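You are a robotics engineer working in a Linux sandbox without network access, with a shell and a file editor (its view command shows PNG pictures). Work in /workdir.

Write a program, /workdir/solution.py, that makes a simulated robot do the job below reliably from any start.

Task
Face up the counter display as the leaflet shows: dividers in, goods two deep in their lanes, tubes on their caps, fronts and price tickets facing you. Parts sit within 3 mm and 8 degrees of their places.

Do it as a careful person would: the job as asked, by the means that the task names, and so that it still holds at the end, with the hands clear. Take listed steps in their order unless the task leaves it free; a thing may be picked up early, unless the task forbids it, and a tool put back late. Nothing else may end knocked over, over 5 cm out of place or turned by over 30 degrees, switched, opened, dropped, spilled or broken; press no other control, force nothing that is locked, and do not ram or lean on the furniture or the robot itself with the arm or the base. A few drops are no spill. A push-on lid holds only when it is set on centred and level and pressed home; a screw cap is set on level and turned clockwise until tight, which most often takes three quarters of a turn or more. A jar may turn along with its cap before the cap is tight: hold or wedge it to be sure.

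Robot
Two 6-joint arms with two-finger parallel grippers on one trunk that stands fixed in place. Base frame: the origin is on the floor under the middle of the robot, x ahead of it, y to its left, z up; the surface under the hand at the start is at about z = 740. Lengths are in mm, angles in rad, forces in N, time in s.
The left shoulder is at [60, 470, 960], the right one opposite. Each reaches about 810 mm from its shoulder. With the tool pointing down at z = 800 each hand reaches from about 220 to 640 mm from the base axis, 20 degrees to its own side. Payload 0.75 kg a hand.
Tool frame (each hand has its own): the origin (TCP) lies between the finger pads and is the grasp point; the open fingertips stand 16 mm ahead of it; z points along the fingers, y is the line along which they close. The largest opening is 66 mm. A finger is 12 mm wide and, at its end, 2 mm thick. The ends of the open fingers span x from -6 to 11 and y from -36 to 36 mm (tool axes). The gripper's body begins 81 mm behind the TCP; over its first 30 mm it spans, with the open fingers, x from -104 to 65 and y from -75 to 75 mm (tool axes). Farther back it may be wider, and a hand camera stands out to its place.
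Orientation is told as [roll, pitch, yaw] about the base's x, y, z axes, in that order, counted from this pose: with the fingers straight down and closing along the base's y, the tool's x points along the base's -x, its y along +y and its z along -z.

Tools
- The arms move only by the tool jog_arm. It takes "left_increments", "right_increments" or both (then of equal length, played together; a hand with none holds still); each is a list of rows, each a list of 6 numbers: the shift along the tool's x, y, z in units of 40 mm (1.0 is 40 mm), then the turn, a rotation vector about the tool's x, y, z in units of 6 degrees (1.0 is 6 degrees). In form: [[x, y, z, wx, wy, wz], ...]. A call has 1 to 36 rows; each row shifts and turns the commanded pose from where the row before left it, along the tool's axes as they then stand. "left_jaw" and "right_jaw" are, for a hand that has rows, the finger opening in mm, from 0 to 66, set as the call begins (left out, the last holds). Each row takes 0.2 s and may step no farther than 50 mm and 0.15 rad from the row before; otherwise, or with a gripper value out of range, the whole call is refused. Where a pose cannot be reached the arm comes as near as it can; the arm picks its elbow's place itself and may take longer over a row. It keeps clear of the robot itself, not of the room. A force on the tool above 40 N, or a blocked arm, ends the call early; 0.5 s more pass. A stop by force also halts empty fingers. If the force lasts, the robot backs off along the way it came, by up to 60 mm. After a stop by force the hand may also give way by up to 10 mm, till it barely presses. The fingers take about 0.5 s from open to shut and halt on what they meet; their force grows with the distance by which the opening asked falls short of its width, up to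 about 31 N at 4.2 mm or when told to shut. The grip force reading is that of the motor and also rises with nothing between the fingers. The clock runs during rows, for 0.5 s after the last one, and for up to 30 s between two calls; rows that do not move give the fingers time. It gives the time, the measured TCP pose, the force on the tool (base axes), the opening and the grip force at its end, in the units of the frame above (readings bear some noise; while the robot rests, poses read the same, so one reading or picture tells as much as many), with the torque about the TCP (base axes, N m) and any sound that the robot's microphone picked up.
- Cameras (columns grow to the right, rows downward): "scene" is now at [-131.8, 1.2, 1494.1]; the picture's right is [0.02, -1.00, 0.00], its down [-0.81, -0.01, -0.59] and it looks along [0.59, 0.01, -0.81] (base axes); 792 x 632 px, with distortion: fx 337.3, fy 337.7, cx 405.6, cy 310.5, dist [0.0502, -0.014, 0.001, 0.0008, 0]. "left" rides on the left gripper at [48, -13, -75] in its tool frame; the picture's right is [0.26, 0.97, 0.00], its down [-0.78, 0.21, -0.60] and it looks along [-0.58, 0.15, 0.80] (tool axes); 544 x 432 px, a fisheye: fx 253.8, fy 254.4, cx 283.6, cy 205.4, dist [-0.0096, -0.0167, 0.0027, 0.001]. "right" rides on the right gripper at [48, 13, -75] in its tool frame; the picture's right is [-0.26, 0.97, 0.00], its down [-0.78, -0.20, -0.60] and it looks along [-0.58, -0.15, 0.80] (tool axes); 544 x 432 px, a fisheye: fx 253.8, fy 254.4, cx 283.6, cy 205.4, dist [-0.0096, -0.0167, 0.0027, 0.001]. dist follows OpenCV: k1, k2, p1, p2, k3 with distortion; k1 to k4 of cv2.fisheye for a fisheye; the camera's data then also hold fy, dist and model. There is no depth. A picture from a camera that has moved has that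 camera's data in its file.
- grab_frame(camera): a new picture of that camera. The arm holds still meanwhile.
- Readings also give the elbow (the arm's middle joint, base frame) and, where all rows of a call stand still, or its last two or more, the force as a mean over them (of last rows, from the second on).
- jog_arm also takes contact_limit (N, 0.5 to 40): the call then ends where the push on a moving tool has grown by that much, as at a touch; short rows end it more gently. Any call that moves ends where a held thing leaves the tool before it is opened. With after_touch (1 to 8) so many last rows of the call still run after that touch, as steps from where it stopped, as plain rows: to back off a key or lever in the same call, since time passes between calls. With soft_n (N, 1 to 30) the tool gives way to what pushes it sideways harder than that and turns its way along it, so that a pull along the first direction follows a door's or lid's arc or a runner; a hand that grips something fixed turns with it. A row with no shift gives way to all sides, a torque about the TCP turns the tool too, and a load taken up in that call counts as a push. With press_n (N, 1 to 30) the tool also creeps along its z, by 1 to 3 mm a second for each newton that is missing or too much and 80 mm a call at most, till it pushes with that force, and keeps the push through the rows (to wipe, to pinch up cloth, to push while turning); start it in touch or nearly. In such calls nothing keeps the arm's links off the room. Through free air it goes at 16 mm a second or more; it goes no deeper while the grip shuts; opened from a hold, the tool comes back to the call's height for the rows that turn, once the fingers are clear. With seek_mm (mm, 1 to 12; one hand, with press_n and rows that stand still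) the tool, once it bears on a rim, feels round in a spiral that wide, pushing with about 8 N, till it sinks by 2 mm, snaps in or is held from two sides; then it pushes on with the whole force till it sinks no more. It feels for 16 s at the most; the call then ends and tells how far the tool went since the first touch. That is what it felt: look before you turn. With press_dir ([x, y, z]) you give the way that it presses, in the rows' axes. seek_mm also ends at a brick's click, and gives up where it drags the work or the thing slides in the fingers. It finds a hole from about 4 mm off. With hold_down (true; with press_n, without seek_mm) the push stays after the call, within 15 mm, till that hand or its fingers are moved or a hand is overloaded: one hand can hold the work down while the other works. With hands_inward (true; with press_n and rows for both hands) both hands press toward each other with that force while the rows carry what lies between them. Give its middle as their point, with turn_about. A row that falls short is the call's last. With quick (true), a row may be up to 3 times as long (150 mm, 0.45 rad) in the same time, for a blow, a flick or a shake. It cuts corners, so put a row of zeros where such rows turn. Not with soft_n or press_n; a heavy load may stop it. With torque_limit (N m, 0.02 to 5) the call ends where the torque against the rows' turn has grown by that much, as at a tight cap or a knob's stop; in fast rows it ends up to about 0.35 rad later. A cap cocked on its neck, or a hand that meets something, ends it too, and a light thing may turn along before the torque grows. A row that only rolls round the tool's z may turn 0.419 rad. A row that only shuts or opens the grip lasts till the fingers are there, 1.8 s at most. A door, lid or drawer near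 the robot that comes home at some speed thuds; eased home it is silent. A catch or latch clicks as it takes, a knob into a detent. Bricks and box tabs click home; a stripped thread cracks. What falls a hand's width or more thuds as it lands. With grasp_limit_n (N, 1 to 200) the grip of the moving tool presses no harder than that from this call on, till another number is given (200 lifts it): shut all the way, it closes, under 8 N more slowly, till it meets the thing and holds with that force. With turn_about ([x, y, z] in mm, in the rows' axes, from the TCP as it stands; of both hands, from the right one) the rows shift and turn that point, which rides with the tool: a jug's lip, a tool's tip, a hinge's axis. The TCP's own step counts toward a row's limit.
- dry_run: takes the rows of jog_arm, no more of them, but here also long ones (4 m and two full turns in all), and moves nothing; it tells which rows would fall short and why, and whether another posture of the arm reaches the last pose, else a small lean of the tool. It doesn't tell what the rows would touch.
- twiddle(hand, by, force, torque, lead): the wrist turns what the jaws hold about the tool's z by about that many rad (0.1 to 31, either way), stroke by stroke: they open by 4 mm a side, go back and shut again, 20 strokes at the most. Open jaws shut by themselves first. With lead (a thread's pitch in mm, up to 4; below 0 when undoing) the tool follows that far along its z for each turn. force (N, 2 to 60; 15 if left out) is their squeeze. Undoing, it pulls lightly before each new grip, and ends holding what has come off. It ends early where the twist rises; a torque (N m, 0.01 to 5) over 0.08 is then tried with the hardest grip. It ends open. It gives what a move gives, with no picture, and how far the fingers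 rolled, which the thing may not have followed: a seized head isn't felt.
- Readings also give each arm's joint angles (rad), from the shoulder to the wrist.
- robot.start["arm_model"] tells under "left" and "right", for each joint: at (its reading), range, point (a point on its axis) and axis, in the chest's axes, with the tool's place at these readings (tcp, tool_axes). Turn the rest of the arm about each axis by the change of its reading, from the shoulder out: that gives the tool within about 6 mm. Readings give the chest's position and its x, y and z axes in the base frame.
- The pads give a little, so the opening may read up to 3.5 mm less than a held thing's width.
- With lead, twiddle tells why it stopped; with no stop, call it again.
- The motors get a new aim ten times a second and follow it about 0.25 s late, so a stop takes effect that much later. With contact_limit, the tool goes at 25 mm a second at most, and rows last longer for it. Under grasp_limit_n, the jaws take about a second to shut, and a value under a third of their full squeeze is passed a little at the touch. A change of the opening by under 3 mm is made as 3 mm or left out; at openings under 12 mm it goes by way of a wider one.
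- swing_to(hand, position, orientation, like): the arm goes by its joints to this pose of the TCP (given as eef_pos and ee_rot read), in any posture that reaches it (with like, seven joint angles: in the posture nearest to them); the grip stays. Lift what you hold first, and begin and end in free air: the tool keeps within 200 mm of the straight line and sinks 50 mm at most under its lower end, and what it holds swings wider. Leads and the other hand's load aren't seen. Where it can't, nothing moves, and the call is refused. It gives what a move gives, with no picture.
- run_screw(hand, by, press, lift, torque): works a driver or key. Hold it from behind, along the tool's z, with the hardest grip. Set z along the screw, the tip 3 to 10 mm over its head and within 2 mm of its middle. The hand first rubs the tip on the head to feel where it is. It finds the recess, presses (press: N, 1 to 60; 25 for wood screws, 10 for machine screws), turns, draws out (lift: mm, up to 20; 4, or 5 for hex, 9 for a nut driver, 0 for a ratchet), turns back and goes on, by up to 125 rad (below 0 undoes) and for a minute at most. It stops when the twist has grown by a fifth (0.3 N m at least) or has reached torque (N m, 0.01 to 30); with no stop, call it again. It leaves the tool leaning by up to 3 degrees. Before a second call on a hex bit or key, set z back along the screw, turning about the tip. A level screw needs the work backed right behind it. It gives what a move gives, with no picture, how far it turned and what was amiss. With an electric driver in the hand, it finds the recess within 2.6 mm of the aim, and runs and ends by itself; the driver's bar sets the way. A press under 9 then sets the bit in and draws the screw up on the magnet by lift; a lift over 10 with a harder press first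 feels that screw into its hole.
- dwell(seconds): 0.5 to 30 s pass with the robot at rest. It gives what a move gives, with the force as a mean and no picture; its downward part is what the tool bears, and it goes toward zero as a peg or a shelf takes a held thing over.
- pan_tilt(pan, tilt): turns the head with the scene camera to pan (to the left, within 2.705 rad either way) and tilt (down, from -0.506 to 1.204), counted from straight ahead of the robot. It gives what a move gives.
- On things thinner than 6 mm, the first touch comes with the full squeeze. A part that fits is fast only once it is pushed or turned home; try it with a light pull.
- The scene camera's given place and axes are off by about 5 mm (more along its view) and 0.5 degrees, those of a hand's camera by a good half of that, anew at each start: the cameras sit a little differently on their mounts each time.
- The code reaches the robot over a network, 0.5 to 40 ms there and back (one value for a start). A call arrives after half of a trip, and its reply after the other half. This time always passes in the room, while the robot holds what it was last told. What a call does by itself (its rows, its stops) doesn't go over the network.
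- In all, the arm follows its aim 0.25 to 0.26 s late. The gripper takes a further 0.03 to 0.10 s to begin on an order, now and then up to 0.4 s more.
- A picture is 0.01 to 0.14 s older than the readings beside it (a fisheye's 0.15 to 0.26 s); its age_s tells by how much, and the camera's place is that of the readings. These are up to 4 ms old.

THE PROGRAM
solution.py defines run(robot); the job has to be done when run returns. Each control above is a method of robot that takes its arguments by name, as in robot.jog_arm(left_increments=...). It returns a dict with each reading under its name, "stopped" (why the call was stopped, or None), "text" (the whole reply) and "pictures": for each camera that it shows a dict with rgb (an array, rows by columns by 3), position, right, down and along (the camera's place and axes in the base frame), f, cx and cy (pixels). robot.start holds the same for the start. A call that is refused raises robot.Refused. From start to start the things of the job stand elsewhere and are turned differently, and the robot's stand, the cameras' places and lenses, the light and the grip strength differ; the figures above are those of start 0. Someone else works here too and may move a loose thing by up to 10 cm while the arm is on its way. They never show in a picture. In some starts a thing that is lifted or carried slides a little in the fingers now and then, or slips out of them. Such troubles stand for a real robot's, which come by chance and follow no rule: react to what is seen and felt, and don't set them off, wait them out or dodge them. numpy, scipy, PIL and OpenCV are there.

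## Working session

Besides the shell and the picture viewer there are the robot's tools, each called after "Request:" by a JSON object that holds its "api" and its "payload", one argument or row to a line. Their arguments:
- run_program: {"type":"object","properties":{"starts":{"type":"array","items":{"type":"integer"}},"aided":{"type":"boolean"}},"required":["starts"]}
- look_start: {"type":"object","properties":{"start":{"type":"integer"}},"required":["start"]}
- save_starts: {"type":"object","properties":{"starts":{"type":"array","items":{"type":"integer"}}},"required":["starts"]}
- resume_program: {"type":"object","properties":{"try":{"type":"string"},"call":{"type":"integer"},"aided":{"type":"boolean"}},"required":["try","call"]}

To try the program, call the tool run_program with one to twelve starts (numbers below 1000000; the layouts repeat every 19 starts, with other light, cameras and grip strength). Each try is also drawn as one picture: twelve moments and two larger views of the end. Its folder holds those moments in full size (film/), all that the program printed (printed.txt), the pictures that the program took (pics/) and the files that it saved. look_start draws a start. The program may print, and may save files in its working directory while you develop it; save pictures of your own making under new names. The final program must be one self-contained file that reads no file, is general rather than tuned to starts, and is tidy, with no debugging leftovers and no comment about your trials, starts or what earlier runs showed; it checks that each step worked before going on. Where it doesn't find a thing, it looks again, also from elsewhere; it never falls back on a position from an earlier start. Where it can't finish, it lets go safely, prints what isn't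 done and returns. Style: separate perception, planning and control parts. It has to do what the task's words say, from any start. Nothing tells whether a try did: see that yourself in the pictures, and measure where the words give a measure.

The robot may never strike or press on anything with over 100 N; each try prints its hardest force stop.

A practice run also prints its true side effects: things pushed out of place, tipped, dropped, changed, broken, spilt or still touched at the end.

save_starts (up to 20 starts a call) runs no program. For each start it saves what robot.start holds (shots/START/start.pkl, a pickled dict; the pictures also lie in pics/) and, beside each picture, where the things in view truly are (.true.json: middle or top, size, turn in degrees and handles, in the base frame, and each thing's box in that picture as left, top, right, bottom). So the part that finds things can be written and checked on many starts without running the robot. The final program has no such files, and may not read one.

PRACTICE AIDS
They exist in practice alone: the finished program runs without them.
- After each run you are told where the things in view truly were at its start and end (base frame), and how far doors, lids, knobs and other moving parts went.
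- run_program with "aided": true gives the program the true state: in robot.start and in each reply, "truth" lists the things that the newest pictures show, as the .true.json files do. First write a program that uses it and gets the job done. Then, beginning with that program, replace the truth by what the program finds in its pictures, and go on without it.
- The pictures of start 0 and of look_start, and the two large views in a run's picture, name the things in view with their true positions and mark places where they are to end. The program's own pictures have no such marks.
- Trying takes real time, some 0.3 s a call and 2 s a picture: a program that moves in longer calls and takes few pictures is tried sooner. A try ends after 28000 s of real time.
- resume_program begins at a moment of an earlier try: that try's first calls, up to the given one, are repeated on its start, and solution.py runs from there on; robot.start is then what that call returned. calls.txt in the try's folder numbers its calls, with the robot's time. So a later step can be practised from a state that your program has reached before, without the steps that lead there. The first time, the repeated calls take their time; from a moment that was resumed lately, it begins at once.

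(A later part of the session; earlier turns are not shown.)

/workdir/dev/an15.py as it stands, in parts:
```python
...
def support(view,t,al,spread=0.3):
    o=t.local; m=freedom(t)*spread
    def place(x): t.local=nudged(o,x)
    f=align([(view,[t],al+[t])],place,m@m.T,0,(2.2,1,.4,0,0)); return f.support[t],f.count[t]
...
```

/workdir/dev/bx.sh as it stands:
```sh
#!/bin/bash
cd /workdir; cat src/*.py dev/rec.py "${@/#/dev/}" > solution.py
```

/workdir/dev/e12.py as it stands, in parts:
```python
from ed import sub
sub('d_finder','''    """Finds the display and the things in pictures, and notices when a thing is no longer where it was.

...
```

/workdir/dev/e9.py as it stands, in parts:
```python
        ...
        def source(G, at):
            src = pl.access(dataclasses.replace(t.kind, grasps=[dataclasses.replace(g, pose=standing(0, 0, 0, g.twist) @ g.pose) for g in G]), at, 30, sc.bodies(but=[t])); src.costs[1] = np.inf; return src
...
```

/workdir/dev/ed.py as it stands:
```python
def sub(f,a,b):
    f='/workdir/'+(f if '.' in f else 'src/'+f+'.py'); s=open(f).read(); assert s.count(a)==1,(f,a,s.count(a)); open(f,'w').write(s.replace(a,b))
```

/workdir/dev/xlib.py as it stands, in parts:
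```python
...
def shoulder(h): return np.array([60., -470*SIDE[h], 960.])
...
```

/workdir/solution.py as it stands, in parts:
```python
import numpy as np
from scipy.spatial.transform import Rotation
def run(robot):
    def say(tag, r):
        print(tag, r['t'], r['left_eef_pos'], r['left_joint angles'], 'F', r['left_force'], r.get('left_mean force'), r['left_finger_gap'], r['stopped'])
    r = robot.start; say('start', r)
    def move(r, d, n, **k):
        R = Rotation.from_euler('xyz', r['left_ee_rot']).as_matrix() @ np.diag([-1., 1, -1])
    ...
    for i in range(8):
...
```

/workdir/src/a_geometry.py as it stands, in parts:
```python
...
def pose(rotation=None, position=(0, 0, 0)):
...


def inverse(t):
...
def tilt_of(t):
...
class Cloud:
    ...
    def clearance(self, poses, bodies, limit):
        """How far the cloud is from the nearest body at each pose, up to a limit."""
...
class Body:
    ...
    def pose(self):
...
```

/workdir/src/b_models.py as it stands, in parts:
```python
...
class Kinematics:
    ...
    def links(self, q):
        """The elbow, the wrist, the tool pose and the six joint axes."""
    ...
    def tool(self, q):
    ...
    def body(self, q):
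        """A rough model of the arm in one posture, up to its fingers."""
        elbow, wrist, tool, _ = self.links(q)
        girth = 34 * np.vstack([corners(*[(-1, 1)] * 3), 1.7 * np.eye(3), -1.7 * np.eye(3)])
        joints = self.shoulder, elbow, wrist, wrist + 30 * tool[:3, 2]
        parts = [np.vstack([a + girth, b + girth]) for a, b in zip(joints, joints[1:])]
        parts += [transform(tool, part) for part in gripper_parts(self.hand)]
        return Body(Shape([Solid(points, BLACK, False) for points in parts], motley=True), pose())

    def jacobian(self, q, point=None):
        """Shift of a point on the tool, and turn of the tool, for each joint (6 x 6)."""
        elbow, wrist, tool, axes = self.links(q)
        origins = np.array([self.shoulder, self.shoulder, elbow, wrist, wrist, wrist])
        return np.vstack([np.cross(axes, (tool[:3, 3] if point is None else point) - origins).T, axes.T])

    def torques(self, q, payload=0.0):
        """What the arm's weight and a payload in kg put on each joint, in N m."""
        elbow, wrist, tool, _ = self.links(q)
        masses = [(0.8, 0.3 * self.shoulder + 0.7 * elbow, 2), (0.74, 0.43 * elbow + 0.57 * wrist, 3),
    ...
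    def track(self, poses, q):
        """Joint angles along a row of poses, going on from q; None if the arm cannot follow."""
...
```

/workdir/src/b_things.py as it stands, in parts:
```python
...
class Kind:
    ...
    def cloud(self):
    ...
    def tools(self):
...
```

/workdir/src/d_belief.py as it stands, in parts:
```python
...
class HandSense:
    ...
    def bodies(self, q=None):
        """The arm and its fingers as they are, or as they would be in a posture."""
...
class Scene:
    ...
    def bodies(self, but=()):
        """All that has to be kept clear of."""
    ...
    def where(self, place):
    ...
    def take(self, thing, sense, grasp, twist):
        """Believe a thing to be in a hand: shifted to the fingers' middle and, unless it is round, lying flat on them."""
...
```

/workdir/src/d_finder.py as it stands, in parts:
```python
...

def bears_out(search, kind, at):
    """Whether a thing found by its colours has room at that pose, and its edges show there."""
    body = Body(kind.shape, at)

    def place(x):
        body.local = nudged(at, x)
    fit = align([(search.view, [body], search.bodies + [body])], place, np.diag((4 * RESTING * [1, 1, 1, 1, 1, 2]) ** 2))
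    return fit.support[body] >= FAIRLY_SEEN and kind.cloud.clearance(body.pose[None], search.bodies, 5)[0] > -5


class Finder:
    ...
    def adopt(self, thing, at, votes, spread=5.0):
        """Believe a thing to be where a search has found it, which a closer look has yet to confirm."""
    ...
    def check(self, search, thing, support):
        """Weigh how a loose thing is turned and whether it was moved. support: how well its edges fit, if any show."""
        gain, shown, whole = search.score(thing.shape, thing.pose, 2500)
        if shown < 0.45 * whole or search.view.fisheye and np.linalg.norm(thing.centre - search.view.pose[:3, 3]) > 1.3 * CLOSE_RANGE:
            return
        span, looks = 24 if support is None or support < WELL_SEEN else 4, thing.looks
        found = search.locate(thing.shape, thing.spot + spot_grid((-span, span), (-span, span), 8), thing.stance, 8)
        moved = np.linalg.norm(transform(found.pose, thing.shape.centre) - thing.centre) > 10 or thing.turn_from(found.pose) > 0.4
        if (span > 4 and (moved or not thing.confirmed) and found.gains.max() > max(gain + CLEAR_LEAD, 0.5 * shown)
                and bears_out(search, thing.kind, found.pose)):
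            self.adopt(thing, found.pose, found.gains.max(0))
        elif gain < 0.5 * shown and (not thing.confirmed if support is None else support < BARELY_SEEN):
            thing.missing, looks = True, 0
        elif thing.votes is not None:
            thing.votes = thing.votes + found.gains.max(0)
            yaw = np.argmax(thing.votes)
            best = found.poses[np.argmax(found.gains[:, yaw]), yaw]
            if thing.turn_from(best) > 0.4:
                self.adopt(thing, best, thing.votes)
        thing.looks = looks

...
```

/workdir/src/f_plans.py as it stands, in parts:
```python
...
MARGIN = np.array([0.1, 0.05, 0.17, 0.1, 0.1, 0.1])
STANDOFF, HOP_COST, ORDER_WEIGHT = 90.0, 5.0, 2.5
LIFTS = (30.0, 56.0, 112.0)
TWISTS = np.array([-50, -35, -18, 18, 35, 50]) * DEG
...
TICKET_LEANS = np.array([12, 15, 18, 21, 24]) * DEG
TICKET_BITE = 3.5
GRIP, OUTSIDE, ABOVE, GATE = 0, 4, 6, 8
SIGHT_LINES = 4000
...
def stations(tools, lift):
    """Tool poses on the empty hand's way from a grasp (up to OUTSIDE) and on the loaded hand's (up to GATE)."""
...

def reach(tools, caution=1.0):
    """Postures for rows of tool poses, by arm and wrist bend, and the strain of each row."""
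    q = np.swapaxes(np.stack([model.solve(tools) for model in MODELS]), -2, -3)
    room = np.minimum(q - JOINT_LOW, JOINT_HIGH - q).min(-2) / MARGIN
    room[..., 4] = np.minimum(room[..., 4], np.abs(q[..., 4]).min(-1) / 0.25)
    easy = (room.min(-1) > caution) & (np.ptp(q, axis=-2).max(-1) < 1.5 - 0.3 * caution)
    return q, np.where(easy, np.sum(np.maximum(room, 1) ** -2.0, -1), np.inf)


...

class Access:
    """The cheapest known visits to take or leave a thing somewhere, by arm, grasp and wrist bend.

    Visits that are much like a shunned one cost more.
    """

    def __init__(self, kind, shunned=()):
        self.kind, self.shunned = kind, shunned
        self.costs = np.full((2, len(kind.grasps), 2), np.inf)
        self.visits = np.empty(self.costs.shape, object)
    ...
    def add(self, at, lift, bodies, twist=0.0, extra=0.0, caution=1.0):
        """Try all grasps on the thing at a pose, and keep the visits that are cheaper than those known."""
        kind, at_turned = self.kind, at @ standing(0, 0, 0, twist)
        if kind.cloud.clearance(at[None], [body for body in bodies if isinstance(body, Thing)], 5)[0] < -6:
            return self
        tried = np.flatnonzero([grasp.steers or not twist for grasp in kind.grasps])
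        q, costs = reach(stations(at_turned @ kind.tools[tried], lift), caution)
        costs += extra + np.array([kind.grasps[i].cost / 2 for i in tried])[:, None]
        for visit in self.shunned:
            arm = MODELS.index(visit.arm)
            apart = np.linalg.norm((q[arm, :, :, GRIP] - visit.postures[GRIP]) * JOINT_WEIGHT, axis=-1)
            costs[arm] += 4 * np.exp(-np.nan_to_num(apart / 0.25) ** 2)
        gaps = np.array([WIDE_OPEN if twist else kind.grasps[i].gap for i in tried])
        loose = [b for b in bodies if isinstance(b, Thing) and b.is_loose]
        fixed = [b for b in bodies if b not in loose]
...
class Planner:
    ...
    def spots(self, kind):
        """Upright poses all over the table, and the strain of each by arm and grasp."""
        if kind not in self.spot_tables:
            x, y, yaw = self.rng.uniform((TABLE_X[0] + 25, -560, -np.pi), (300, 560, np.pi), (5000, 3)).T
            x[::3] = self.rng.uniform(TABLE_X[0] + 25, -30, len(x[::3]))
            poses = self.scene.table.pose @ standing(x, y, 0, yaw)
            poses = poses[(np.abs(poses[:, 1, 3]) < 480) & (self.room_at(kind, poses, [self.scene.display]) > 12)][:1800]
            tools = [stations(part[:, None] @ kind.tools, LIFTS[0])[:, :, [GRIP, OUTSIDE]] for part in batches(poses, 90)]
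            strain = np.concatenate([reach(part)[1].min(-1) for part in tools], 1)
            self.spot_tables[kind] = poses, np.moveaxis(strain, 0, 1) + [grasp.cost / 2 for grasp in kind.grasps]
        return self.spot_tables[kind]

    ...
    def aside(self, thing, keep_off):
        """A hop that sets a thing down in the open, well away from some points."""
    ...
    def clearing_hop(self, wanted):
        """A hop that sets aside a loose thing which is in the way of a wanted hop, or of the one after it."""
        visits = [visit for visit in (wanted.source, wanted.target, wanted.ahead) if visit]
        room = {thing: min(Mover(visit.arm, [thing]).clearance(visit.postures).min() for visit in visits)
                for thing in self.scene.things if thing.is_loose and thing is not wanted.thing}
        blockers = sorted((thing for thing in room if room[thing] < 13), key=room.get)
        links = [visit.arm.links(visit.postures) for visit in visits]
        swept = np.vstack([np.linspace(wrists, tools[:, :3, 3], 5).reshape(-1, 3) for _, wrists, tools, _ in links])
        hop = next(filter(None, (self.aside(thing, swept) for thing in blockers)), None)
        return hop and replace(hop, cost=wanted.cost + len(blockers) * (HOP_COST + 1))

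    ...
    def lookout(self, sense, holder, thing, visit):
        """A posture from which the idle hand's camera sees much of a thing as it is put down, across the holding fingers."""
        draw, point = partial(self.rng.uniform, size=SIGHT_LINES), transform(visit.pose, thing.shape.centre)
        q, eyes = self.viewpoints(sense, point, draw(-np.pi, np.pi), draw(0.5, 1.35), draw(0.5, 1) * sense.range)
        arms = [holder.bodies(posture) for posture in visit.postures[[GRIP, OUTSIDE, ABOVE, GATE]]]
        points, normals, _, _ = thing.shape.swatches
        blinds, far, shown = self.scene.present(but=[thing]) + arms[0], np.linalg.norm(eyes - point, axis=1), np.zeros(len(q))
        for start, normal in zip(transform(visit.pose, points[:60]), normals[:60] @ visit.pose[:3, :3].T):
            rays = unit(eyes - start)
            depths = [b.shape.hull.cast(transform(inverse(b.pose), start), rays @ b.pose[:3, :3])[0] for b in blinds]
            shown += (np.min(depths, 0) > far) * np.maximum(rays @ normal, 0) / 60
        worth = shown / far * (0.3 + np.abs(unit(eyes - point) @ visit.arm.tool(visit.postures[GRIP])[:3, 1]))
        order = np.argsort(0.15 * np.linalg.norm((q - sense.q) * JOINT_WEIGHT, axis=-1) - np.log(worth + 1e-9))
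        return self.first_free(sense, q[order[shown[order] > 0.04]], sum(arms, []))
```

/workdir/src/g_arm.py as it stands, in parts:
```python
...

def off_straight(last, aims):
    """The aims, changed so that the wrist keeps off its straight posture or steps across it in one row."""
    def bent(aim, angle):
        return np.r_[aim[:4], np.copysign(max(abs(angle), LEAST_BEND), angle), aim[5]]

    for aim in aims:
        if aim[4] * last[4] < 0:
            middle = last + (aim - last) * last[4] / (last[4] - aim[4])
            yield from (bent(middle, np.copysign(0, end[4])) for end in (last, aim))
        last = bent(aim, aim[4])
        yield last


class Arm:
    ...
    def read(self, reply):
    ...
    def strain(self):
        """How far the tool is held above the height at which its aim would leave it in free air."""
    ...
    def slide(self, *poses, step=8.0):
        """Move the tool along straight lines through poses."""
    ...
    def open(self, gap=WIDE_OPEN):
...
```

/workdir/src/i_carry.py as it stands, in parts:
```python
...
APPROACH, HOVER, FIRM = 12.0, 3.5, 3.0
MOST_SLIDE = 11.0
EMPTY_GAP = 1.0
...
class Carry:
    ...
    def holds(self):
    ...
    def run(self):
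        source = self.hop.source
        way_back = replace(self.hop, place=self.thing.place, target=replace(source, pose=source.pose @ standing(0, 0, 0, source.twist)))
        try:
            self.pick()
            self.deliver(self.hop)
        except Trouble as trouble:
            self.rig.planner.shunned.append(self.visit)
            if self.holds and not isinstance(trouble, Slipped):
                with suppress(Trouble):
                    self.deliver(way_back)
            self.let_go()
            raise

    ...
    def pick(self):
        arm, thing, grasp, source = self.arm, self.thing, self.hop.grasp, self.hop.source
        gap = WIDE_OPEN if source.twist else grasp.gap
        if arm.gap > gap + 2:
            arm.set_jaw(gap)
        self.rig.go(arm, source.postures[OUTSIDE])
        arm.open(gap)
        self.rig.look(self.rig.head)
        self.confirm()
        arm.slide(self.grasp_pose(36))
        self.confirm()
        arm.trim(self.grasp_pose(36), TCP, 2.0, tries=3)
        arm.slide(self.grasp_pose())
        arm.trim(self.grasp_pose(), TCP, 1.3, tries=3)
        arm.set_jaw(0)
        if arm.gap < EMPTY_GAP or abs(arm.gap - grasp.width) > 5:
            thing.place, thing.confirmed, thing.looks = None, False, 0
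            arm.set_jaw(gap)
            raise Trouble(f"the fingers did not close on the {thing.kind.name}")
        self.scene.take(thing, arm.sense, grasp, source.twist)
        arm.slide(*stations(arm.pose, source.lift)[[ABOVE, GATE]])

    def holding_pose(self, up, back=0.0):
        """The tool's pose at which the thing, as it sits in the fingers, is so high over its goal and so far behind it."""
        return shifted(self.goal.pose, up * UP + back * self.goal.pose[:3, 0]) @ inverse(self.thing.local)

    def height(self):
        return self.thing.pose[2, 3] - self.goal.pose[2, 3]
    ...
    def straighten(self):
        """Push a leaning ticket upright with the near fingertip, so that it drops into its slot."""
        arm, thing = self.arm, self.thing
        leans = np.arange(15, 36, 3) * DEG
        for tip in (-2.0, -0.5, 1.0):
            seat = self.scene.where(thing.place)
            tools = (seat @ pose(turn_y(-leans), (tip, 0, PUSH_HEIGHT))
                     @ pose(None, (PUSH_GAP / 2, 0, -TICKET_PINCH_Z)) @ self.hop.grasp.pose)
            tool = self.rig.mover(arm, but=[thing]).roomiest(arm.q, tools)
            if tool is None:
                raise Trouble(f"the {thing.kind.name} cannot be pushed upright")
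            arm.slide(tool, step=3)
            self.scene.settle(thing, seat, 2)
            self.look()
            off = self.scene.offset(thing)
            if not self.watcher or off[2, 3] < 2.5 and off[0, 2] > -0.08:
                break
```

```bash
cd /workdir && cp -r src old/src_022 && PYTHONPATH=dev python - <<'E'
from ed import sub
sub('b_models','''        elbow, wrist, tool, _ = self.links(q)
        masses = [(0.8, 0.3 * self.shoulder + 0.7 * elbow, 2), (0.74, 0.43 * elbow + 0.57 * wrist, 3),
                  (0.96, wrist + 85 * tool[:3, 2], 6), (payload, tool[:3, 3], 6)]
        return sum(-9.81e-3 * kg * self.jacobian(q, at)[2] * (np.arange(6) < joints) for kg, at, joints in masses)
''','''        elbow, wrist, tool, axes = self.links(q)
        origins = np.stack(np.broadcast_arrays(self.shoulder, self.shoulder, elbow, wrist, wrist, wrist), -2)
        masses = [(0.8, 0.3 * self.shoulder + 0.7 * elbow, 2), (0.74, 0.43 * elbow + 0.57 * wrist, 3),
                  (0.96, wrist + 85 * tool[..., :3, 2], 6), (payload, tool[..., :3, 3], 6)]
        return sum(-9.81e-3 * kg * np.cross(axes, at[..., None, :] - origins)[..., 2] * (np.arange(6) < joints)
                   for kg, at, joints in masses)
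''')
sub('f_plans','''def reach(tools, caution=1.0):
    """Postures for rows of tool poses, by arm and wrist bend, and the strain of each row."""
''','''def reach(tools, payload, caution=1.0):
    """Postures for rows of tool poses, by arm and wrist bend, and the strain of each row on joint limits and shoulder."""
''')
sub('f_plans','''    return q, np.where(easy, np.sum(np.maximum(room, 1) ** -2.0, -1), np.inf)
''','''    strain = np.where(easy, np.sum(np.maximum(room, 1) ** -2.0, -1), np.inf)
    strain[easy] += (2 * np.maximum(MODELS[0].torques(q[easy, GRIP], payload)[:, 1] - EASY_TORQUE, 0)) ** 2
    return q, strain
''')
sub('f_plans','''STANDOFF, HOP_COST, ORDER_WEIGHT = 90.0, 5.0, 2.5
''','''EASY_TORQUE = 10.7
STANDOFF, HOP_COST, ORDER_WEIGHT = 90.0, 5.0, 2.5
''')
sub('f_plans','reach(stations(at_turned @ kind.tools[tried], lift), caution)','reach(stations(at_turned @ kind.tools[tried], lift), kind.mass, caution)')
sub('f_plans','reach(part)[1]','reach(part, kind.mass)[1]')
sub('f_plans','''        arms = [holder.bodies(posture) for posture in visit.postures[[GRIP, OUTSIDE, ABOVE, GATE]]]
''','''        arms = [holder.bodies(posture) for posture in swept(thing, visit)]
''')
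sub('f_plans','''class Access:
''','''def swept(thing, visit):
    """The postures that mark out the room an arm takes as it puts a thing down; it leans farther to push a ticket home."""
    postures, push = visit.postures[[GRIP, OUTSIDE, ABOVE, GATE]], None
    if thing.kind in TICKETS:
        leaning = visit.pose @ pose(turn_y(tilt_of(visit.pose) - PUSH_LEANS[-1])) @ inverse(thing.local)
        push = visit.arm.track(stations(leaning, 0)[:OUTSIDE + 1], postures[0])
    return postures if push is None else np.vstack([postures, push[[GRIP, OUTSIDE]]])


class Access:
''')
sub('f_plans','''TICKET_BITE = 3.5
''','''PUSH_LEANS = np.arange(15, 36, 3) * DEG
TICKET_BITE = 3.5
''')
sub('f_plans','''        swept = np.vstack([np.linspace(wrists, tools[:, :3, 3], 5).reshape(-1, 3) for _, wrists, tools, _ in links])
        hop = next(filter(None, (self.aside(thing, swept) for thing in blockers)), None)''','''        passed = np.vstack([np.linspace(wrists, tools[:, :3, 3], 5).reshape(-1, 3) for _, wrists, tools, _ in links])
        hop = next(filter(None, (self.aside(thing, passed) for thing in blockers)), None)''')
sub('i_carry','''        leans = np.arange(15, 36, 3) * DEG
''','')
sub('i_carry','turn_y(-leans)','turn_y(-PUSH_LEANS)')
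sub('i_carry','''        self.scene.take(thing, arm.sense, grasp, source.twist)
        arm.slide(*stations(arm.pose, source.lift)[[ABOVE, GATE]])
''','''        self.scene.take(thing, arm.sense, grasp, source.twist)
        above, gate = stations(arm.pose, source.lift)[[ABOVE, GATE]]
        arm.slide(above)
        if arm.pose[2, 3] < above[2, 3] - MOST_LAG:
            arm.aim = None
            raise Stalled(f"the {thing.kind.name} does not come off the ground")
        arm.slide(gate)
''')
sub('i_carry','''            if self.holds and not isinstance(trouble, Slipped):
                with suppress(Trouble):''','''            if self.holds and not isinstance(trouble, (Slipped, Stalled)):
                with suppress(Trouble):''')
sub('i_carry','MOST_SLIDE = 11.0','MOST_SLIDE, MOST_LAG = 11.0, 20.0')
sub('g_arm','''def off_straight''','''class Stalled(Trouble):
    """An arm cannot raise what it holds."""


def off_straight''')
sub('d_finder','''def bears_out(search, kind, at):
    """Whether a thing found by its colours has room at that pose, and its edges show there."""''','''def bears_out(search, kind, at, rival=0.0):
    """Whether a thing found by its colours has room at that pose, and its edges show there, clearly better than a rival's."""''')
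sub('d_finder','''    return fit.support[body] >= FAIRLY_SEEN and kind.cloud.clearance(body.pose[None], search.bodies, 5)[0] > -5''','''    return fit.support[body] >= max(FAIRLY_SEEN, rival + 0.15) and kind.cloud.clearance(body.pose[None], search.bodies, 5)[0] > -5''')
sub('d_finder','''bears_out(search, thing.kind, found.pose)):
            self.adopt(thing, found.pose, found.gains.max(0))
        elif''','''bears_out(search, thing.kind, found.pose, thing.confirmed * (support or 0))):
            self.adopt(thing, found.pose, found.gains.max(0))
        elif''')
E
export OMP_NUM_THREADS=1 OPENBLAS_NUM_THREADS=1; (time python dev/fake.py 16) > /tmp/f16.txt 2>&1 & (time python dev/fake.py 17) > /tmp/f17.txt 2>&1; wait; cat /tmp/f16.txt /tmp/f17.txt; grep -E "HOP|TROUBLE|NO WATCHER" /tmp/spy16.txt | cut -c1-150
```

```text
Trying anew, for the left arm finds no free way.
The display is faced up.
END calls 621 hops 29 t 1828 real 98 cpu 98 MB 257

real	1m39.057s
user	1m37.928s
sys	0m0.320s
The display is faced up.
END calls 540 hops 24 t 1541 real 64 cpu 65 MB 251

real	1m5.595s
user	1m4.413s
sys	0m0.388s
HOP #4 t=13 lane divider       [298. 219.] -> groove 1         ( 168   80    0) l h 47 tilt 15 az   0 lift 30 tw 0 lean 0 cost 2.5
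HOP #22 t=63 lane divider       [ 323. -134.] -> spot             ( -74 -216 -100) r h 47 tilt 15 az   0 lift 30 tw 0 lean 0 cost 7.4
HOP #43 t=120 lane divider       [ 282. -120.] -> groove 2         ( 168    0    0) l h 47 tilt 42 az   0 lift 30 tw 0 lean 0 cost 2.5
HOP #64 t=183 lane divider       [ 442. -175.] -> spot             ( -74 -216 -100) r h 47 tilt  0 az   0 lift 30 tw 0 lean 0 cost 7.4
HOP #86 t=245 lane divider       [ 282. -120.] -> groove 3         ( 168  -80    0) l h 47 tilt 42 az   0 lift 30 tw 0 lean 0 cost 2.2
HOP #111 t=326 navy tube          [462. 426.] -> back of lane 2   ( 194   40    0) l h 92 tilt 56 az 165 lift 30 tw 0 lean 0 cost 10.4
HOP #131 t=382 navy tube          [550. 141.] -> back of lane 2   ( 194   40    0) l h 92 tilt 62 az   0 lift 30 tw 0 lean 0 cost 1.1
HOP #152 t=437 orange tube        [314. 370.] -> back of lane 1   ( 194  120    0) l h191 tilt 25 az  90 lift 30 tw 0 lean 0 cost 9.5
HOP #175 t=503 orange tube        [550. 221.] -> back of lane 1   ( 194  120    0) l h 92 tilt 68 az  90 lift 56 tw 0 lean 0 cost 1.3
HOP #198 t=566 white tube         [679. 372.] -> spot             ( 250  297  -77) l h 92 tilt 62 az  90 lift 30 tw 0 lean 0 cost 13.2
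  NO WATCHER
HOP #216 t=624 white tube         [605. 398.] -> back of lane 3   ( 194  -40    0) l h 92 tilt 62 az  15 lift 30 tw 0 lean 0 cost 7.8
  TROUBLE #217 the left arm finds no free way
HOP #217 t=627 white tube         [605. 398.] -> back of lane 3   ( 194  -40    0) l h 92 tilt 62 az  15 lift 30 tw 0 lean 0 cost 7.8
HOP #239 t=688 navy tube          [ 569. -151.] -> spot             ( -67 -117  -44) r h 92 tilt 56 az 180 lift 30 tw 0 lean 0 cost 15.3
HOP #262 t=760 green serum box    [ 394. -303.] -> spot             (  59 -427    1) r h116 tilt 12 az  90 lift 30 tw 0 lean 0 cost 8.2
HOP #280 t=815 green serum box    [ 413. -329.] -> back of lane 4   ( 194 -120    0) r h116 tilt 62 az  90 lift 30 tw 0 lean 0 cost 3.0
HOP #306 t=895 navy tube          [288. -20.] -> spot             ( -38 -271  -73) r h201 tilt 25 az  90 lift 30 tw 0 lean 0 cost 17.6
HOP #325 t=953 green serum box    [410. 515.] -> spot             (  47  364   87) l h116 tilt  0 az   0 lift 30 tw 0 lean 0 cost 11.6
  NO WATCHER
HOP #340 t=1001 green serum box    [401. 464.] -> front of lane 4  ( 137 -120    0) l h116 tilt 62 az   0 lift 30 tw 0 lean 0 cost 6.4
HOP #362 t=1058 white tube         [ 299. -285.] -> spot             ( -72 -145   -3) r h171 tilt  0 az  90 lift 30 tw 0 lean 0 cost 13.1
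HOP #382 t=1119 white tube         [284. -48.] -> front of lane 3  ( 137  -40    0) l h171 tilt 25 az  90 lift 30 tw 0 lean 0 cost 6.6
HOP #408 t=1187 navy tube          [ 317. -174.] -> front of lane 2  ( 137   40    0) l h 92 tilt 68 az 165 lift 30 tw 0 lean 0 cost 7.4
HOP #434 t=1269 navy tube          [494. 141.] -> front of lane 2  ( 137   40    0) l h201 tilt 25 az  90 lift 30 tw 0 lean 0 cost 1.9
HOP #458 t=1338 orange tube        [ 597. -304.] -> spot             ( -70 -163   50) r h 92 tilt 68 az  90 lift 30 tw 0 lean 0 cost 8.1
HOP #478 t=1402 orange tube        [285. -65.] -> front of lane 1  ( 137  120    0) l h191 tilt 25 az  90 lift 30 tw 0 lean 0 cost 2.7
HOP #504 t=1476 orange tube        [493. 221.] -> front of lane 1  ( 137  120    0) l h191 tilt 25 az  90 lift 30 tw 0 lean 0 cost 1.5
HOP #532 t=1564 white price ticket [360. 228.] -> slot 3           (  82  -40    0) l h 56 tilt  0 az  90 lift 30 tw 0 lean 18 cost 27.0
HOP #551 t=1622 blue price ticket  [360. 143.] -> slot 2           (  82   40    0) l h 56 tilt  0 az  90 lift 30 tw 0 lean 18 cost 20.2
HOP #572 t=1682 green price ticket [357.  58.] -> slot 4           (  82 -120    0) r h 53 tilt 36 az  90 lift 30 tw 0 lean 12 cost 12.6
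HOP #594 t=1743 orange price ticket [357. -28.] -> slot 1           (  82  120    0) l h 53 tilt 36 az  90 lift 30 tw 0 lean 12 cost 6.9
```

```bash
cd /workdir && sed -n '/HOP #111/,/HOP #198/p' /tmp/spy16.txt | cut -c1-150; sed -n '/HOP #408/,/HOP #458/p' /tmp/spy16.txt | cut -c1-150; for r in 31 32 33 34 38 45; do echo $r $(grep -c HOP runs/022_start$r/spy.txt) $(tail -1 runs/022_start$r/spy.txt); done
```

```text
HOP #111 t=326 navy tube          [462. 426.] -> back of lane 2   ( 194   40    0) l h 92 tilt 56 az 165 lift 30 tw 0 lean 0 cost 10.4
  holds: gap 52.7 (width 52.7) grip 0.0
  watcher far 370 az 48 elev 26 across 0.80
  touch: pressure 0.0 -> 4.0 in 1, height -0.0 off -1.3 1.0
  touch: pressure 0.0 -> 4.0 in 1, height 0.0 off -1.3 1.0
  touch: pressure 0.0 -> 4.0 in 1, height -0.0 off -1.3 1.0
  PLACED believed -1.3 1.0 0.0 0/0
HOP #131 t=382 navy tube          [550. 141.] -> back of lane 2   ( 194   40    0) l h 92 tilt 62 az   0 lift 30 tw 0 lean 0 cost 1.1
  holds: gap 53.7 (width 53.7) grip 0.0
  watcher far 376 az 54 elev 29 across 0.71
  touch: pressure 0.0 -> 4.0 in 1, height 0.0 off -1.2 1.1
  touch: pressure 0.0 -> 4.0 in 1, height -0.0 off -1.2 1.1
  touch: pressure 0.0 -> 4.0 in 1, height 0.0 off -1.2 1.1
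  PLACED believed -1.2 1.1 0.0 0/0
HOP #152 t=437 orange tube        [314. 370.] -> back of lane 1   ( 194  120    0) l h191 tilt 25 az  90 lift 30 tw 0 lean 0 cost 9.5
  holds: gap 6.0 (width 6.0) grip 0.0
  watcher far 411 az 19 elev 26 across 0.85
  touch: pressure -0.0 -> 4.0 in 1, height 0.0 off -1.5 0.6
  touch: pressure -0.0 -> 4.0 in 1, height 0.0 off -1.5 0.6
  touch: pressure -0.0 -> 4.0 in 1, height 0.0 off -1.5 0.6
  PLACED believed -1.5 0.6 0.0 0/0
HOP #175 t=503 orange tube        [550. 221.] -> back of lane 1   ( 194  120    0) l h 92 tilt 68 az  90 lift 56 tw 0 lean 0 cost 1.3
  holds: gap 35.3 (width 35.3) grip 0.0
  watcher far 399 az 22 elev 26 across 0.83
  touch: pressure -0.0 -> 4.0 in 1, height 0.0 off -1.7 0.2
  touch: pressure -0.0 -> 4.0 in 1, height 0.0 off -1.7 0.2
  touch: pressure -0.0 -> 4.0 in 1, height 0.0 off -1.7 0.2
  PLACED believed -1.7 0.2 0.0 0/0
HOP #198 t=566 white tube         [679. 372.] -> spot             ( 250  297  -77) l h 92 tilt 62 az  90 lift 30 tw 0 lean 0 cost 13.2
HOP #408 t=1187 navy tube          [ 317. -174.] -> front of lane 2  ( 137   40    0) l h 92 tilt 68 az 165 lift 30 tw 0 lean 0 cost 7.4
  holds: gap 52.7 (width 52.7) grip 0.0
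  watcher far 297 az 60 elev 37 across 0.77
  touch: pressure 0.0 -> 4.0 in 1, height -0.0 off -1.1 1.2
  touch: pressure 0.0 -> 4.0 in 1, height 0.0 off -1.1 1.2
  touch: pressure 0.0 -> 4.0 in 1, height 0.0 off -1.1 1.2
  PLACED believed -1.1 1.2 0.0 0/0
HOP #434 t=1269 navy tube          [494. 141.] -> front of lane 2  ( 137   40    0) l h201 tilt 25 az  90 lift 30 tw 0 lean 0 cost 1.9
  holds: gap 6.0 (width 6.0) grip 0.0
  watcher far 357 az 18 elev 29 across 0.83
  touch: pressure -0.0 -> 4.0 in 1, height 0.0 off -1.4 0.9
  touch: pressure -0.0 -> 4.0 in 1, height 0.0 off -1.4 0.9
  touch: pressure -0.0 -> 4.0 in 1, height -0.0 off -1.4 0.9
  PLACED believed -1.4 0.9 0.0 0/0
HOP #458 t=1338 orange tube        [ 597. -304.] -> spot             ( -70 -163   50) r h 92 tilt 68 az  90 lift 30 tw 0 lean 0 cost 8.1
31 25 END calls 1127 hops 25 t 2460 real 2927 cpu 570
32 24 END calls 927 hops 24 t 2116 real 2537 cpu 463
33 23 END calls 981 hops 23 t 2253 real 2641 cpu 488
34 22 END calls 965 hops 22 t 2171 real 2523 cpu 426
38 24 END calls 915 hops 24 t 2162 real 2539 cpu 457
45 23 END calls 899 hops 23 t 2149 real 2574 cpu 507
```

```bash
cd /workdir && dev/bx.sh spy.py && python -c "compile(open('solution.py').read(),'s','exec')" && df -h /workdir | tail -1 && du -sh runs && free -m
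```

```text
/dev/vda        252G   13G   69G  16% /
11G	runs
               total        used        free      shared  buff/cache   available
Mem:            3984         367        2994          13         857        3616
Swap:              0           0           0
```

Request:
{"api": "run_program", "payload": {
  "starts": [53,54,55,56,59,58,60,61],
  "aided": true
}}

```text
start 53: the program ran to its end; ended at 2043 s after 875 calls; force stops 0; side effects: none; picture: runs/024_start53/film.png
truly, at the start (base frame, mm): lane divider middle [290.0, 235.0, 767.0], turned 151.0 degrees; lane divider middle [285.0, -36.0, 767.0], turned 151.0 degrees; lane divider middle [407.0, 75.0, 767.0], turned 6.0 degrees; orange tube middle [609.0, 348.0, 835.0], turned -36.0 degrees; orange tube middle [640.0, -167.0, 835.0], turned 59.0 degrees; orange price ticket middle [358.0, -27.0, 770.0], turned -90.0 degrees; navy tube middle [370.0, -192.0, 840.0], turned 68.0 degrees; navy tube middle [608.0, 479.0, 840.0], turned 30.0 degrees; blue price ticket middle [358.0, 143.0, 770.0], turned -90.0 degrees; white tube middle [444.0, 414.0, 825.0], turned -75.0 degrees; white tube middle [638.0, -2.0, 825.0], turned 75.0 degrees; white price ticket middle [358.0, 228.0, 770.0], turned -90.0 degrees; green serum box middle [352.0, -297.0, 807.0], turned 145.0 degrees; green serum box middle [420.0, 512.0, 807.0], turned -89.0 degrees; green price ticket middle [358.0, 58.0, 770.0], turned -90.0 degrees
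truly, at the end (base frame, mm): lane divider middle [526.0, 100.0, 787.0], turned 90.0 degrees; lane divider middle [526.0, 180.0, 787.0], turned -90.0 degrees; lane divider middle [526.0, 20.0, 787.0], turned 90.0 degrees; orange tube middle [551.0, 219.0, 865.0], turned -90.0 degrees; orange tube middle [400.0, -12.0, 762.0], turned 0.0 degrees; orange price ticket middle [358.0, -27.0, 770.0], turned -90.0 degrees; navy tube middle [495.0, 140.0, 870.0], turned -90.0 degrees; navy tube middle [550.0, 140.0, 870.0], turned -90.0 degrees; blue price ticket middle [358.0, 143.0, 770.0], turned -90.0 degrees; white tube middle [550.0, 61.0, 855.0], turned -91.0 degrees; white tube middle [494.0, 60.0, 855.0], turned -90.0 degrees; white price ticket middle [358.0, 228.0, 770.0], turned -90.0 degrees; green serum box middle [551.0, -20.0, 837.0], turned -90.0 degrees; green serum box middle [494.0, -20.0, 837.0], turned -90.0 degrees; green price ticket middle [358.0, 58.0, 770.0], turned -90.0 degrees
STOPPED 809 jog_arm stopped in row 9 (right hand): the held thing left the tool; the commanded pose is now the measured one
Trying anew, for the right arm was stopped: stopped in row 9 (right hand): the held thing left the tool; the commanded pose is now the measured one.
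Not done: front of lane 1 has no orange tube; slot 1 has no orange price ticket; slot 2 has no blue price ticket; slot 3 has no white price ticket; sl
END calls 875 hops 21 t 2043 real 2320 cpu 425 MB 303

start 54: the program ran to its end; ended at 2625 s after 1186 calls; force stops 0; side effects: none; picture: runs/024_start54/film.png
truly, at the start (base frame, mm): lane divider middle [298.0, 219.0, 767.0], turned 6.0 degrees; lane divider middle [322.0, -135.0, 767.0], turned 115.0 degrees; lane divider middle [444.0, -175.0, 767.0], turned 133.0 degrees; orange tube middle [314.0, 369.0, 835.0], turned -160.0 degrees; orange tube middle [596.0, -304.0, 835.0], turned 139.0 degrees; orange price ticket middle [358.0, -28.0, 770.0], turned -90.0 degrees; navy tube middle [570.0, -151.0, 840.0], turned 98.0 degrees; navy tube middle [461.0, 425.0, 840.0], turned -9.0 degrees; blue price ticket middle [358.0, 142.0, 770.0], turned -90.0 degrees; white tube middle [680.0, 372.0, 825.0], turned 145.0 degrees; white tube middle [299.0, -284.0, 825.0], turned 45.0 degrees; white price ticket middle [358.0, 227.0, 770.0], turned -90.0 degrees; green serum box middle [393.0, -302.0, 807.0], turned 141.0 degrees; green serum box middle [410.0, 513.0, 807.0], turned 157.0 degrees; green price ticket middle [358.0, 57.0, 770.0], turned -90.0 degrees
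truly, at the end (base frame, mm): lane divider middle [526.0, 180.0, 787.0], turned -90.0 degrees; lane divider middle [526.0, 99.0, 787.0], turned -90.0 degrees; lane divider middle [526.0, 19.0, 787.0], turned -90.0 degrees; orange tube middle [550.0, 221.0, 865.0], turned -89.0 degrees; orange tube middle [494.0, 219.0, 865.0], turned -91.0 degrees; orange price ticket middle [440.0, 220.0, 784.0], turned -90.0 degrees; navy tube middle [495.0, 140.0, 870.0], turned -90.0 degrees; navy tube middle [551.0, 140.0, 870.0], turned -91.0 degrees; blue price ticket middle [440.0, 140.0, 784.0], turned -90.0 degrees; white tube middle [551.0, 59.0, 855.0], turned -90.0 degrees; white tube middle [494.0, 59.0, 855.0], turned -90.0 degrees; white price ticket middle [440.0, 61.0, 784.0], turned -90.0 degrees; green serum box middle [552.0, -19.0, 837.0], turned -90.0 degrees; green serum box middle [495.0, -19.0, 837.0], turned -90.0 degrees; green price ticket middle [440.0, -20.0, 784.0], turned -90.0 degrees
Trying anew, for the white tube has moved.
The display is faced up.
END calls 1186 hops 31 t 2624 real 3051 cpu 503 MB 303

start 55: the program ran to its end; ended at 1812 s after 811 calls; force stops 0; side effects: none; picture: runs/024_start55/film.png
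truly, at the start (base frame, mm): lane divider middle [312.0, 258.0, 767.0], turned 19.0 degrees; lane divider middle [430.0, -134.0, 767.0], turned 138.0 degrees; lane divider middle [401.0, 97.0, 767.0], turned -4.0 degrees; orange tube middle [341.0, 373.0, 835.0], turned -106.0 degrees; orange tube middle [529.0, -292.0, 835.0], turned 121.0 degrees; orange price ticket middle [358.0, -27.0, 770.0], turned -90.0 degrees; navy tube middle [683.0, -354.0, 840.0], turned 24.0 degrees; navy tube middle [329.0, 500.0, 840.0], turned -40.0 degrees; blue price ticket middle [358.0, 143.0, 770.0], turned -90.0 degrees; white tube middle [716.0, 352.0, 825.0], turned -56.0 degrees; white tube middle [316.0, -196.0, 825.0], turned 19.0 degrees; white price ticket middle [358.0, 228.0, 770.0], turned -90.0 degrees; green serum box middle [400.0, -285.0, 807.0], turned -122.0 degrees; green serum box middle [503.0, 530.0, 807.0], turned 113.0 degrees; green price ticket middle [358.0, 58.0, 770.0], turned -90.0 degrees; leaflet middle [749.0, 49.0, 873.0], turned -108.0 degrees
truly, at the end (base frame, mm): lane divider middle [525.0, 181.0, 787.0], turned 90.0 degrees; lane divider middle [526.0, 20.0, 787.0], turned -90.0 degrees; lane divider middle [525.0, 100.0, 787.0], turned -90.0 degrees; orange tube middle [550.0, 220.0, 865.0], turned -90.0 degrees; orange tube middle [493.0, 219.0, 865.0], turned -90.0 degrees; orange price ticket middle [440.0, 220.0, 784.0], turned -90.0 degrees; navy tube middle [494.0, 140.0, 870.0], turned -90.0 degrees; navy tube middle [551.0, 139.0, 870.0], turned -90.0 degrees; blue price ticket middle [440.0, 140.0, 784.0], turned -90.0 degrees; white tube middle [550.0, 59.0, 855.0], turned -89.0 degrees; white tube middle [494.0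, 61.0, 855.0], turned -90.0 degrees; white price ticket middle [440.0, 61.0, 784.0], turned -90.0 degrees; green serum box middle [551.0, -20.0, 837.0], turned -89.0 degrees; green serum box middle [494.0, -19.0, 837.0], turned -90.0 degrees; green price ticket middle [440.0, -19.0, 784.0], turned -90.0 degrees
The display is faced up.
END calls 811 hops 20 t 1812 real 2125 cpu 355 MB 272

start 56: the program ran to its end; ended at 1861 s after 856 calls; force stops 0; side effects: none; picture: runs/024_start56/film.png
truly, at the start (base frame, mm): lane divider middle [274.0, -5.0, 767.0], turned -168.0 degrees; lane divider middle [284.0, -184.0, 767.0], turned 22.0 degrees; lane divider middle [497.0, -513.0, 767.0], turned -11.0 degrees; orange tube middle [524.0, 86.0, 835.0], turned 6.0 degrees; orange tube middle [340.0, -585.0, 835.0], turned 46.0 degrees; orange price ticket middle [358.0, -277.0, 770.0], turned -90.0 degrees; navy tube middle [541.0, -412.0, 840.0], turned -7.0 degrees; navy tube middle [377.0, 186.0, 840.0], turned 25.0 degrees; blue price ticket middle [358.0, -107.0, 770.0], turned -90.0 degrees; white tube middle [629.0, 65.0, 825.0], turned -135.0 degrees; white tube middle [422.0, -396.0, 825.0], turned -141.0 degrees; white price ticket middle [358.0, -22.0, 770.0], turned -90.0 degrees; green serum box middle [285.0, -397.0, 807.0], turned -105.0 degrees; green serum box middle [352.0, 340.0, 807.0], turned 106.0 degrees; green price ticket middle [358.0, -192.0, 770.0], turned -90.0 degrees
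truly, at the end (base frame, mm): lane divider middle [526.0, -150.0, 787.0], turned 90.0 degrees; lane divider middle [526.0, -69.0, 787.0], turned 90.0 degrees; lane divider middle [526.0, -230.0, 787.0], turned 90.0 degrees; orange tube middle [551.0, -30.0, 865.0], turned -90.0 degrees; orange tube middle [494.0, -30.0, 865.0], turned -90.0 degrees; orange price ticket middle [440.0, -30.0, 784.0], turned -90.0 degrees; navy tube middle [550.0, -110.0, 870.0], turned -90.0 degrees; navy tube middle [493.0, -110.0, 870.0], turned -90.0 degrees; blue price ticket middle [441.0, -110.0, 784.0], turned -90.0 degrees; white tube middle [493.0, -191.0, 855.0], turned -90.0 degrees; white tube middle [551.0, -190.0, 855.0], turned -90.0 degrees; white price ticket middle [440.0, -190.0, 784.0], turned -90.0 degrees; green serum box middle [552.0, -271.0, 837.0], turned -90.0 degrees; green serum box middle [495.0, -270.0, 837.0], turned -90.0 degrees; green price ticket middle [441.0, -270.0, 784.0], turned -90.0 degrees
The display is faced up.
END calls 856 hops 20 t 1861 real 2193 cpu 389 MB 303

start 59: the program ran to its end; ended at 2134 s after 929 calls; force stops 0; side effects: none; picture: runs/024_start59/film.png
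truly, at the start (base frame, mm): lane divider middle [436.0, 228.0, 767.0], turned -149.0 degrees; lane divider middle [401.0, -83.0, 767.0], turned -160.0 degrees; lane divider middle [307.0, -414.0, 767.0], turned 69.0 degrees; orange tube middle [488.0, 102.0, 835.0], turned -68.0 degrees; orange tube middle [423.0, -591.0, 835.0], turned 34.0 degrees; orange price ticket middle [358.0, -277.0, 770.0], turned -90.0 degrees; navy tube middle [586.0, -344.0, 840.0], turned -131.0 degrees; navy tube middle [311.0, 129.0, 840.0], turned -23.0 degrees; blue price ticket middle [358.0, -107.0, 770.0], turned -90.0 degrees; white tube middle [413.0, 346.0, 825.0], turned 69.0 degrees; white tube middle [551.0, -432.0, 825.0], turned -8.0 degrees; white price ticket middle [358.0, -22.0, 770.0], turned -90.0 degrees; green serum box middle [465.0, -403.0, 807.0], turned -104.0 degrees; green serum box middle [671.0, 195.0, 807.0], turned -48.0 degrees; green price ticket middle [358.0, -192.0, 770.0], turned -90.0 degrees
truly, at the end (base frame, mm): lane divider middle [526.0, -69.0, 787.0], turned 90.0 degrees; lane divider middle [526.0, -149.0, 787.0], turned 90.0 degrees; lane divider middle [526.0, -230.0, 787.0], turned 90.0 degrees; orange tube middle [552.0, -30.0, 865.0], turned -90.0 degrees; orange tube middle [494.0, -28.0, 865.0], turned -89.0 degrees; orange price ticket middle [440.0, -31.0, 784.0], turned -90.0 degrees; navy tube middle [495.0, -109.0, 870.0], turned -90.0 degrees; navy tube middle [552.0, -109.0, 870.0], turned -91.0 degrees; blue price ticket middle [440.0, -111.0, 784.0], turned -90.0 degrees; white tube middle [551.0, -190.0, 855.0], turned -90.0 degrees; white tube middle [494.0, -189.0, 855.0], turned -90.0 degrees; white price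 ticket middle [440.0, -190.0, 784.0], turned -90.0 degrees; green serum box middle [551.0, -269.0, 837.0], turned -90.0 degrees; green serum box middle [494.0, -269.0, 837.0], turned -90.0 degrees; green price ticket middle [440.0, -270.0, 784.0], turned -90.0 degrees
The display is faced up.
END calls 929 hops 22 t 2134 real 2524 cpu 441 MB 281

start 58: the program ran to its end; ended at 2218 s after 989 calls; force stops 0; side effects: none; picture: runs/024_start58/film.png
truly, at the start (base frame, mm): lane divider middle [330.0, 83.0, 767.0], turned 26.0 degrees; lane divider middle [450.0, -35.0, 767.0], turned 174.0 degrees; lane divider middle [346.0, -231.0, 767.0], turned 100.0 degrees; orange tube middle [614.0, 401.0, 835.0], turned 157.0 degrees; orange tube middle [713.0, -161.0, 835.0], turned 104.0 degrees; orange price ticket middle [408.0, -127.0, 770.0], turned -90.0 degrees; navy tube middle [520.0, -287.0, 840.0], turned -144.0 degrees; navy tube middle [447.0, 462.0, 840.0], turned 155.0 degrees; blue price ticket middle [408.0, 43.0, 770.0], turned -90.0 degrees; white tube middle [432.0, 263.0, 825.0], turned -160.0 degrees; white tube middle [337.0, -67.0, 825.0], turned -136.0 degrees; white price ticket middle [408.0, 128.0, 770.0], turned -90.0 degrees; green serum box middle [681.0, -467.0, 807.0], turned 57.0 degrees; green serum box middle [350.0, 395.0, 807.0], turned 176.0 degrees; green price ticket middle [408.0, -42.0, 770.0], turned -90.0 degrees
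truly, at the end (base frame, mm): lane divider middle [576.0, 80.0, 787.0], turned 90.0 degrees; lane divider middle [576.0, 0.0, 787.0], turned -90.0 degrees; lane divider middle [575.0, -79.0, 787.0], turned -90.0 degrees; orange tube middle [602.0, 120.0, 865.0], turned -90.0 degrees; orange tube middle [543.0, 121.0, 865.0], turned -90.0 degrees; orange price ticket middle [490.0, 120.0, 784.0], turned -90.0 degrees; navy tube middle [601.0, 41.0, 870.0], turned -87.0 degrees; navy tube middle [545.0, 40.0, 870.0], turned -90.0 degrees; blue price ticket middle [490.0, 39.0, 784.0], turned -90.0 degrees; white tube middle [543.0, -39.0, 855.0], turned -90.0 degrees; white tube middle [600.0, -39.0, 855.0], turned -90.0 degrees; white price ticket middle [490.0, -40.0, 784.0], turned -90.0 degrees; green serum box middle [544.0, -119.0, 837.0], turned -90.0 degrees; green serum box middle [601.0, -119.0, 837.0], turned -90.0 degrees; green price ticket middle [490.0, -120.0, 784.0], turned -90.0 degrees
The display is faced up.
END calls 989 hops 24 t 2218 real 2565 cpu 468 MB 297

start 60: the program ran to its end; ended at 2325 s after 1023 calls; force stops 0; side effects: none; picture: runs/024_start60/film.png
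truly, at the start (base frame, mm): lane divider middle [300.0, 331.0, 767.0], turned 133.0 degrees; lane divider middle [398.0, 132.0, 767.0], turned 0.0 degrees; lane divider middle [327.0, -159.0, 767.0], turned 15.0 degrees; orange tube middle [289.0, 432.0, 835.0], turned -45.0 degrees; orange tube middle [661.0, -116.0, 835.0], turned 108.0 degrees; orange price ticket middle [358.0, -27.0, 770.0], turned -90.0 degrees; navy tube middle [546.0, -304.0, 840.0], turned 123.0 degrees; navy tube middle [402.0, 321.0, 840.0], turned -87.0 degrees; blue price ticket middle [358.0, 143.0, 770.0], turned -90.0 degrees; white tube middle [637.0, 301.0, 825.0], turned 97.0 degrees; white tube middle [366.0, -420.0, 825.0], turned -25.0 degrees; white price ticket middle [358.0, 228.0, 770.0], turned -90.0 degrees; green serum box middle [426.0, -256.0, 807.0], turned -117.0 degrees; green serum box middle [451.0, 503.0, 807.0], turned -103.0 degrees; green price ticket middle [358.0, 58.0, 770.0], turned -90.0 degrees
truly, at the end (base frame, mm): lane divider middle [526.0, 180.0, 787.0], turned 90.0 degrees; lane divider middle [526.0, 100.0, 787.0], turned -90.0 degrees; lane divider middle [526.0, 20.0, 787.0], turned 90.0 degrees; orange tube middle [549.0, 219.0, 865.0], turned -91.0 degrees; orange tube middle [494.0, 219.0, 865.0], turned -89.0 degrees; orange price ticket middle [437.0, 221.0, 784.0], turned -90.0 degrees; navy tube middle [493.0, 140.0, 870.0], turned -90.0 degrees; navy tube middle [550.0, 140.0, 870.0], turned -90.0 degrees; blue price ticket middle [440.0, 141.0, 784.0], turned -90.0 degrees; white tube middle [494.0, 61.0, 855.0], turned -89.0 degrees; white tube middle [551.0, 60.0, 855.0], turned -88.0 degrees; white price ticket middle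 [440.0, 60.0, 784.0], turned -90.0 degrees; green serum box middle [551.0, -19.0, 837.0], turned -90.0 degrees; green serum box middle [495.0, -20.0, 837.0], turned -90.0 degrees; green price ticket middle [440.0, -21.0, 784.0], turned -90.0 degrees
Trying anew, for the right arm finds no free way.
The display is faced up.
END calls 1023 hops 24 t 2325 real 2620 cpu 484 MB 321

start 61: the program ran to its end; ended at 2070 s after 927 calls; force stops 0; side effects: none; picture: runs/024_start61/film.png
truly, at the start (base frame, mm): lane divider middle [276.0, 94.0, 767.0], turned 12.0 degrees; lane divider middle [403.0, 158.0, 767.0], turned -19.0 degrees; lane divider middle [306.0, -191.0, 767.0], turned -63.0 degrees; orange tube middle [405.0, 484.0, 835.0], turned -67.0 degrees; orange tube middle [473.0, -146.0, 835.0], turned 2.0 degrees; orange price ticket middle [358.0, -27.0, 770.0], turned -90.0 degrees; navy tube middle [594.0, -163.0, 840.0], turned -84.0 degrees; navy tube middle [402.0, 347.0, 840.0], turned 76.0 degrees; blue price ticket middle [358.0, 143.0, 770.0], turned -90.0 degrees; white tube middle [548.0, 372.0, 825.0], turned -27.0 degrees; white tube middle [625.0, 0.0, 825.0], turned 143.0 degrees; white price ticket middle [358.0, 228.0, 770.0], turned -90.0 degrees; green serum box middle [378.0, -294.0, 807.0], turned -90.0 degrees; green serum box middle [390.0, 609.0, 807.0], turned 43.0 degrees; green price ticket middle [358.0, 58.0, 770.0], turned -90.0 degrees
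truly, at the end (base frame, mm): lane divider middle [526.0, 181.0, 787.0], turned -90.0 degrees; lane divider middle [526.0, 100.0, 787.0], turned 90.0 degrees; lane divider middle [526.0, 20.0, 787.0], turned 90.0 degrees; orange tube middle [551.0, 220.0, 865.0], turned -90.0 degrees; orange tube middle [492.0, 220.0, 865.0], turned -90.0 degrees; orange price ticket middle [440.0, 220.0, 784.0], turned -90.0 degrees; navy tube middle [494.0, 139.0, 870.0], turned -91.0 degrees; navy tube middle [551.0, 139.0, 870.0], turned -90.0 degrees; blue price ticket middle [440.0, 141.0, 784.0], turned -90.0 degrees; white tube middle [495.0, 60.0, 855.0], turned -90.0 degrees; white tube middle [551.0, 59.0, 855.0], turned -89.0 degrees; white price ticket middle [442.0, 60.0, 784.0], turned -90.0 degrees; green serum box middle [551.0, -19.0, 837.0], turned -90.0 degrees; green serum box middle [495.0, -19.0, 837.0], turned -90.0 degrees; green price ticket middle [440.0, -20.0, 784.0], turned -90.0 degrees
The display is faced up.
END calls 927 hops 22 t 2070 real 2473 cpu 425 MB 291
```

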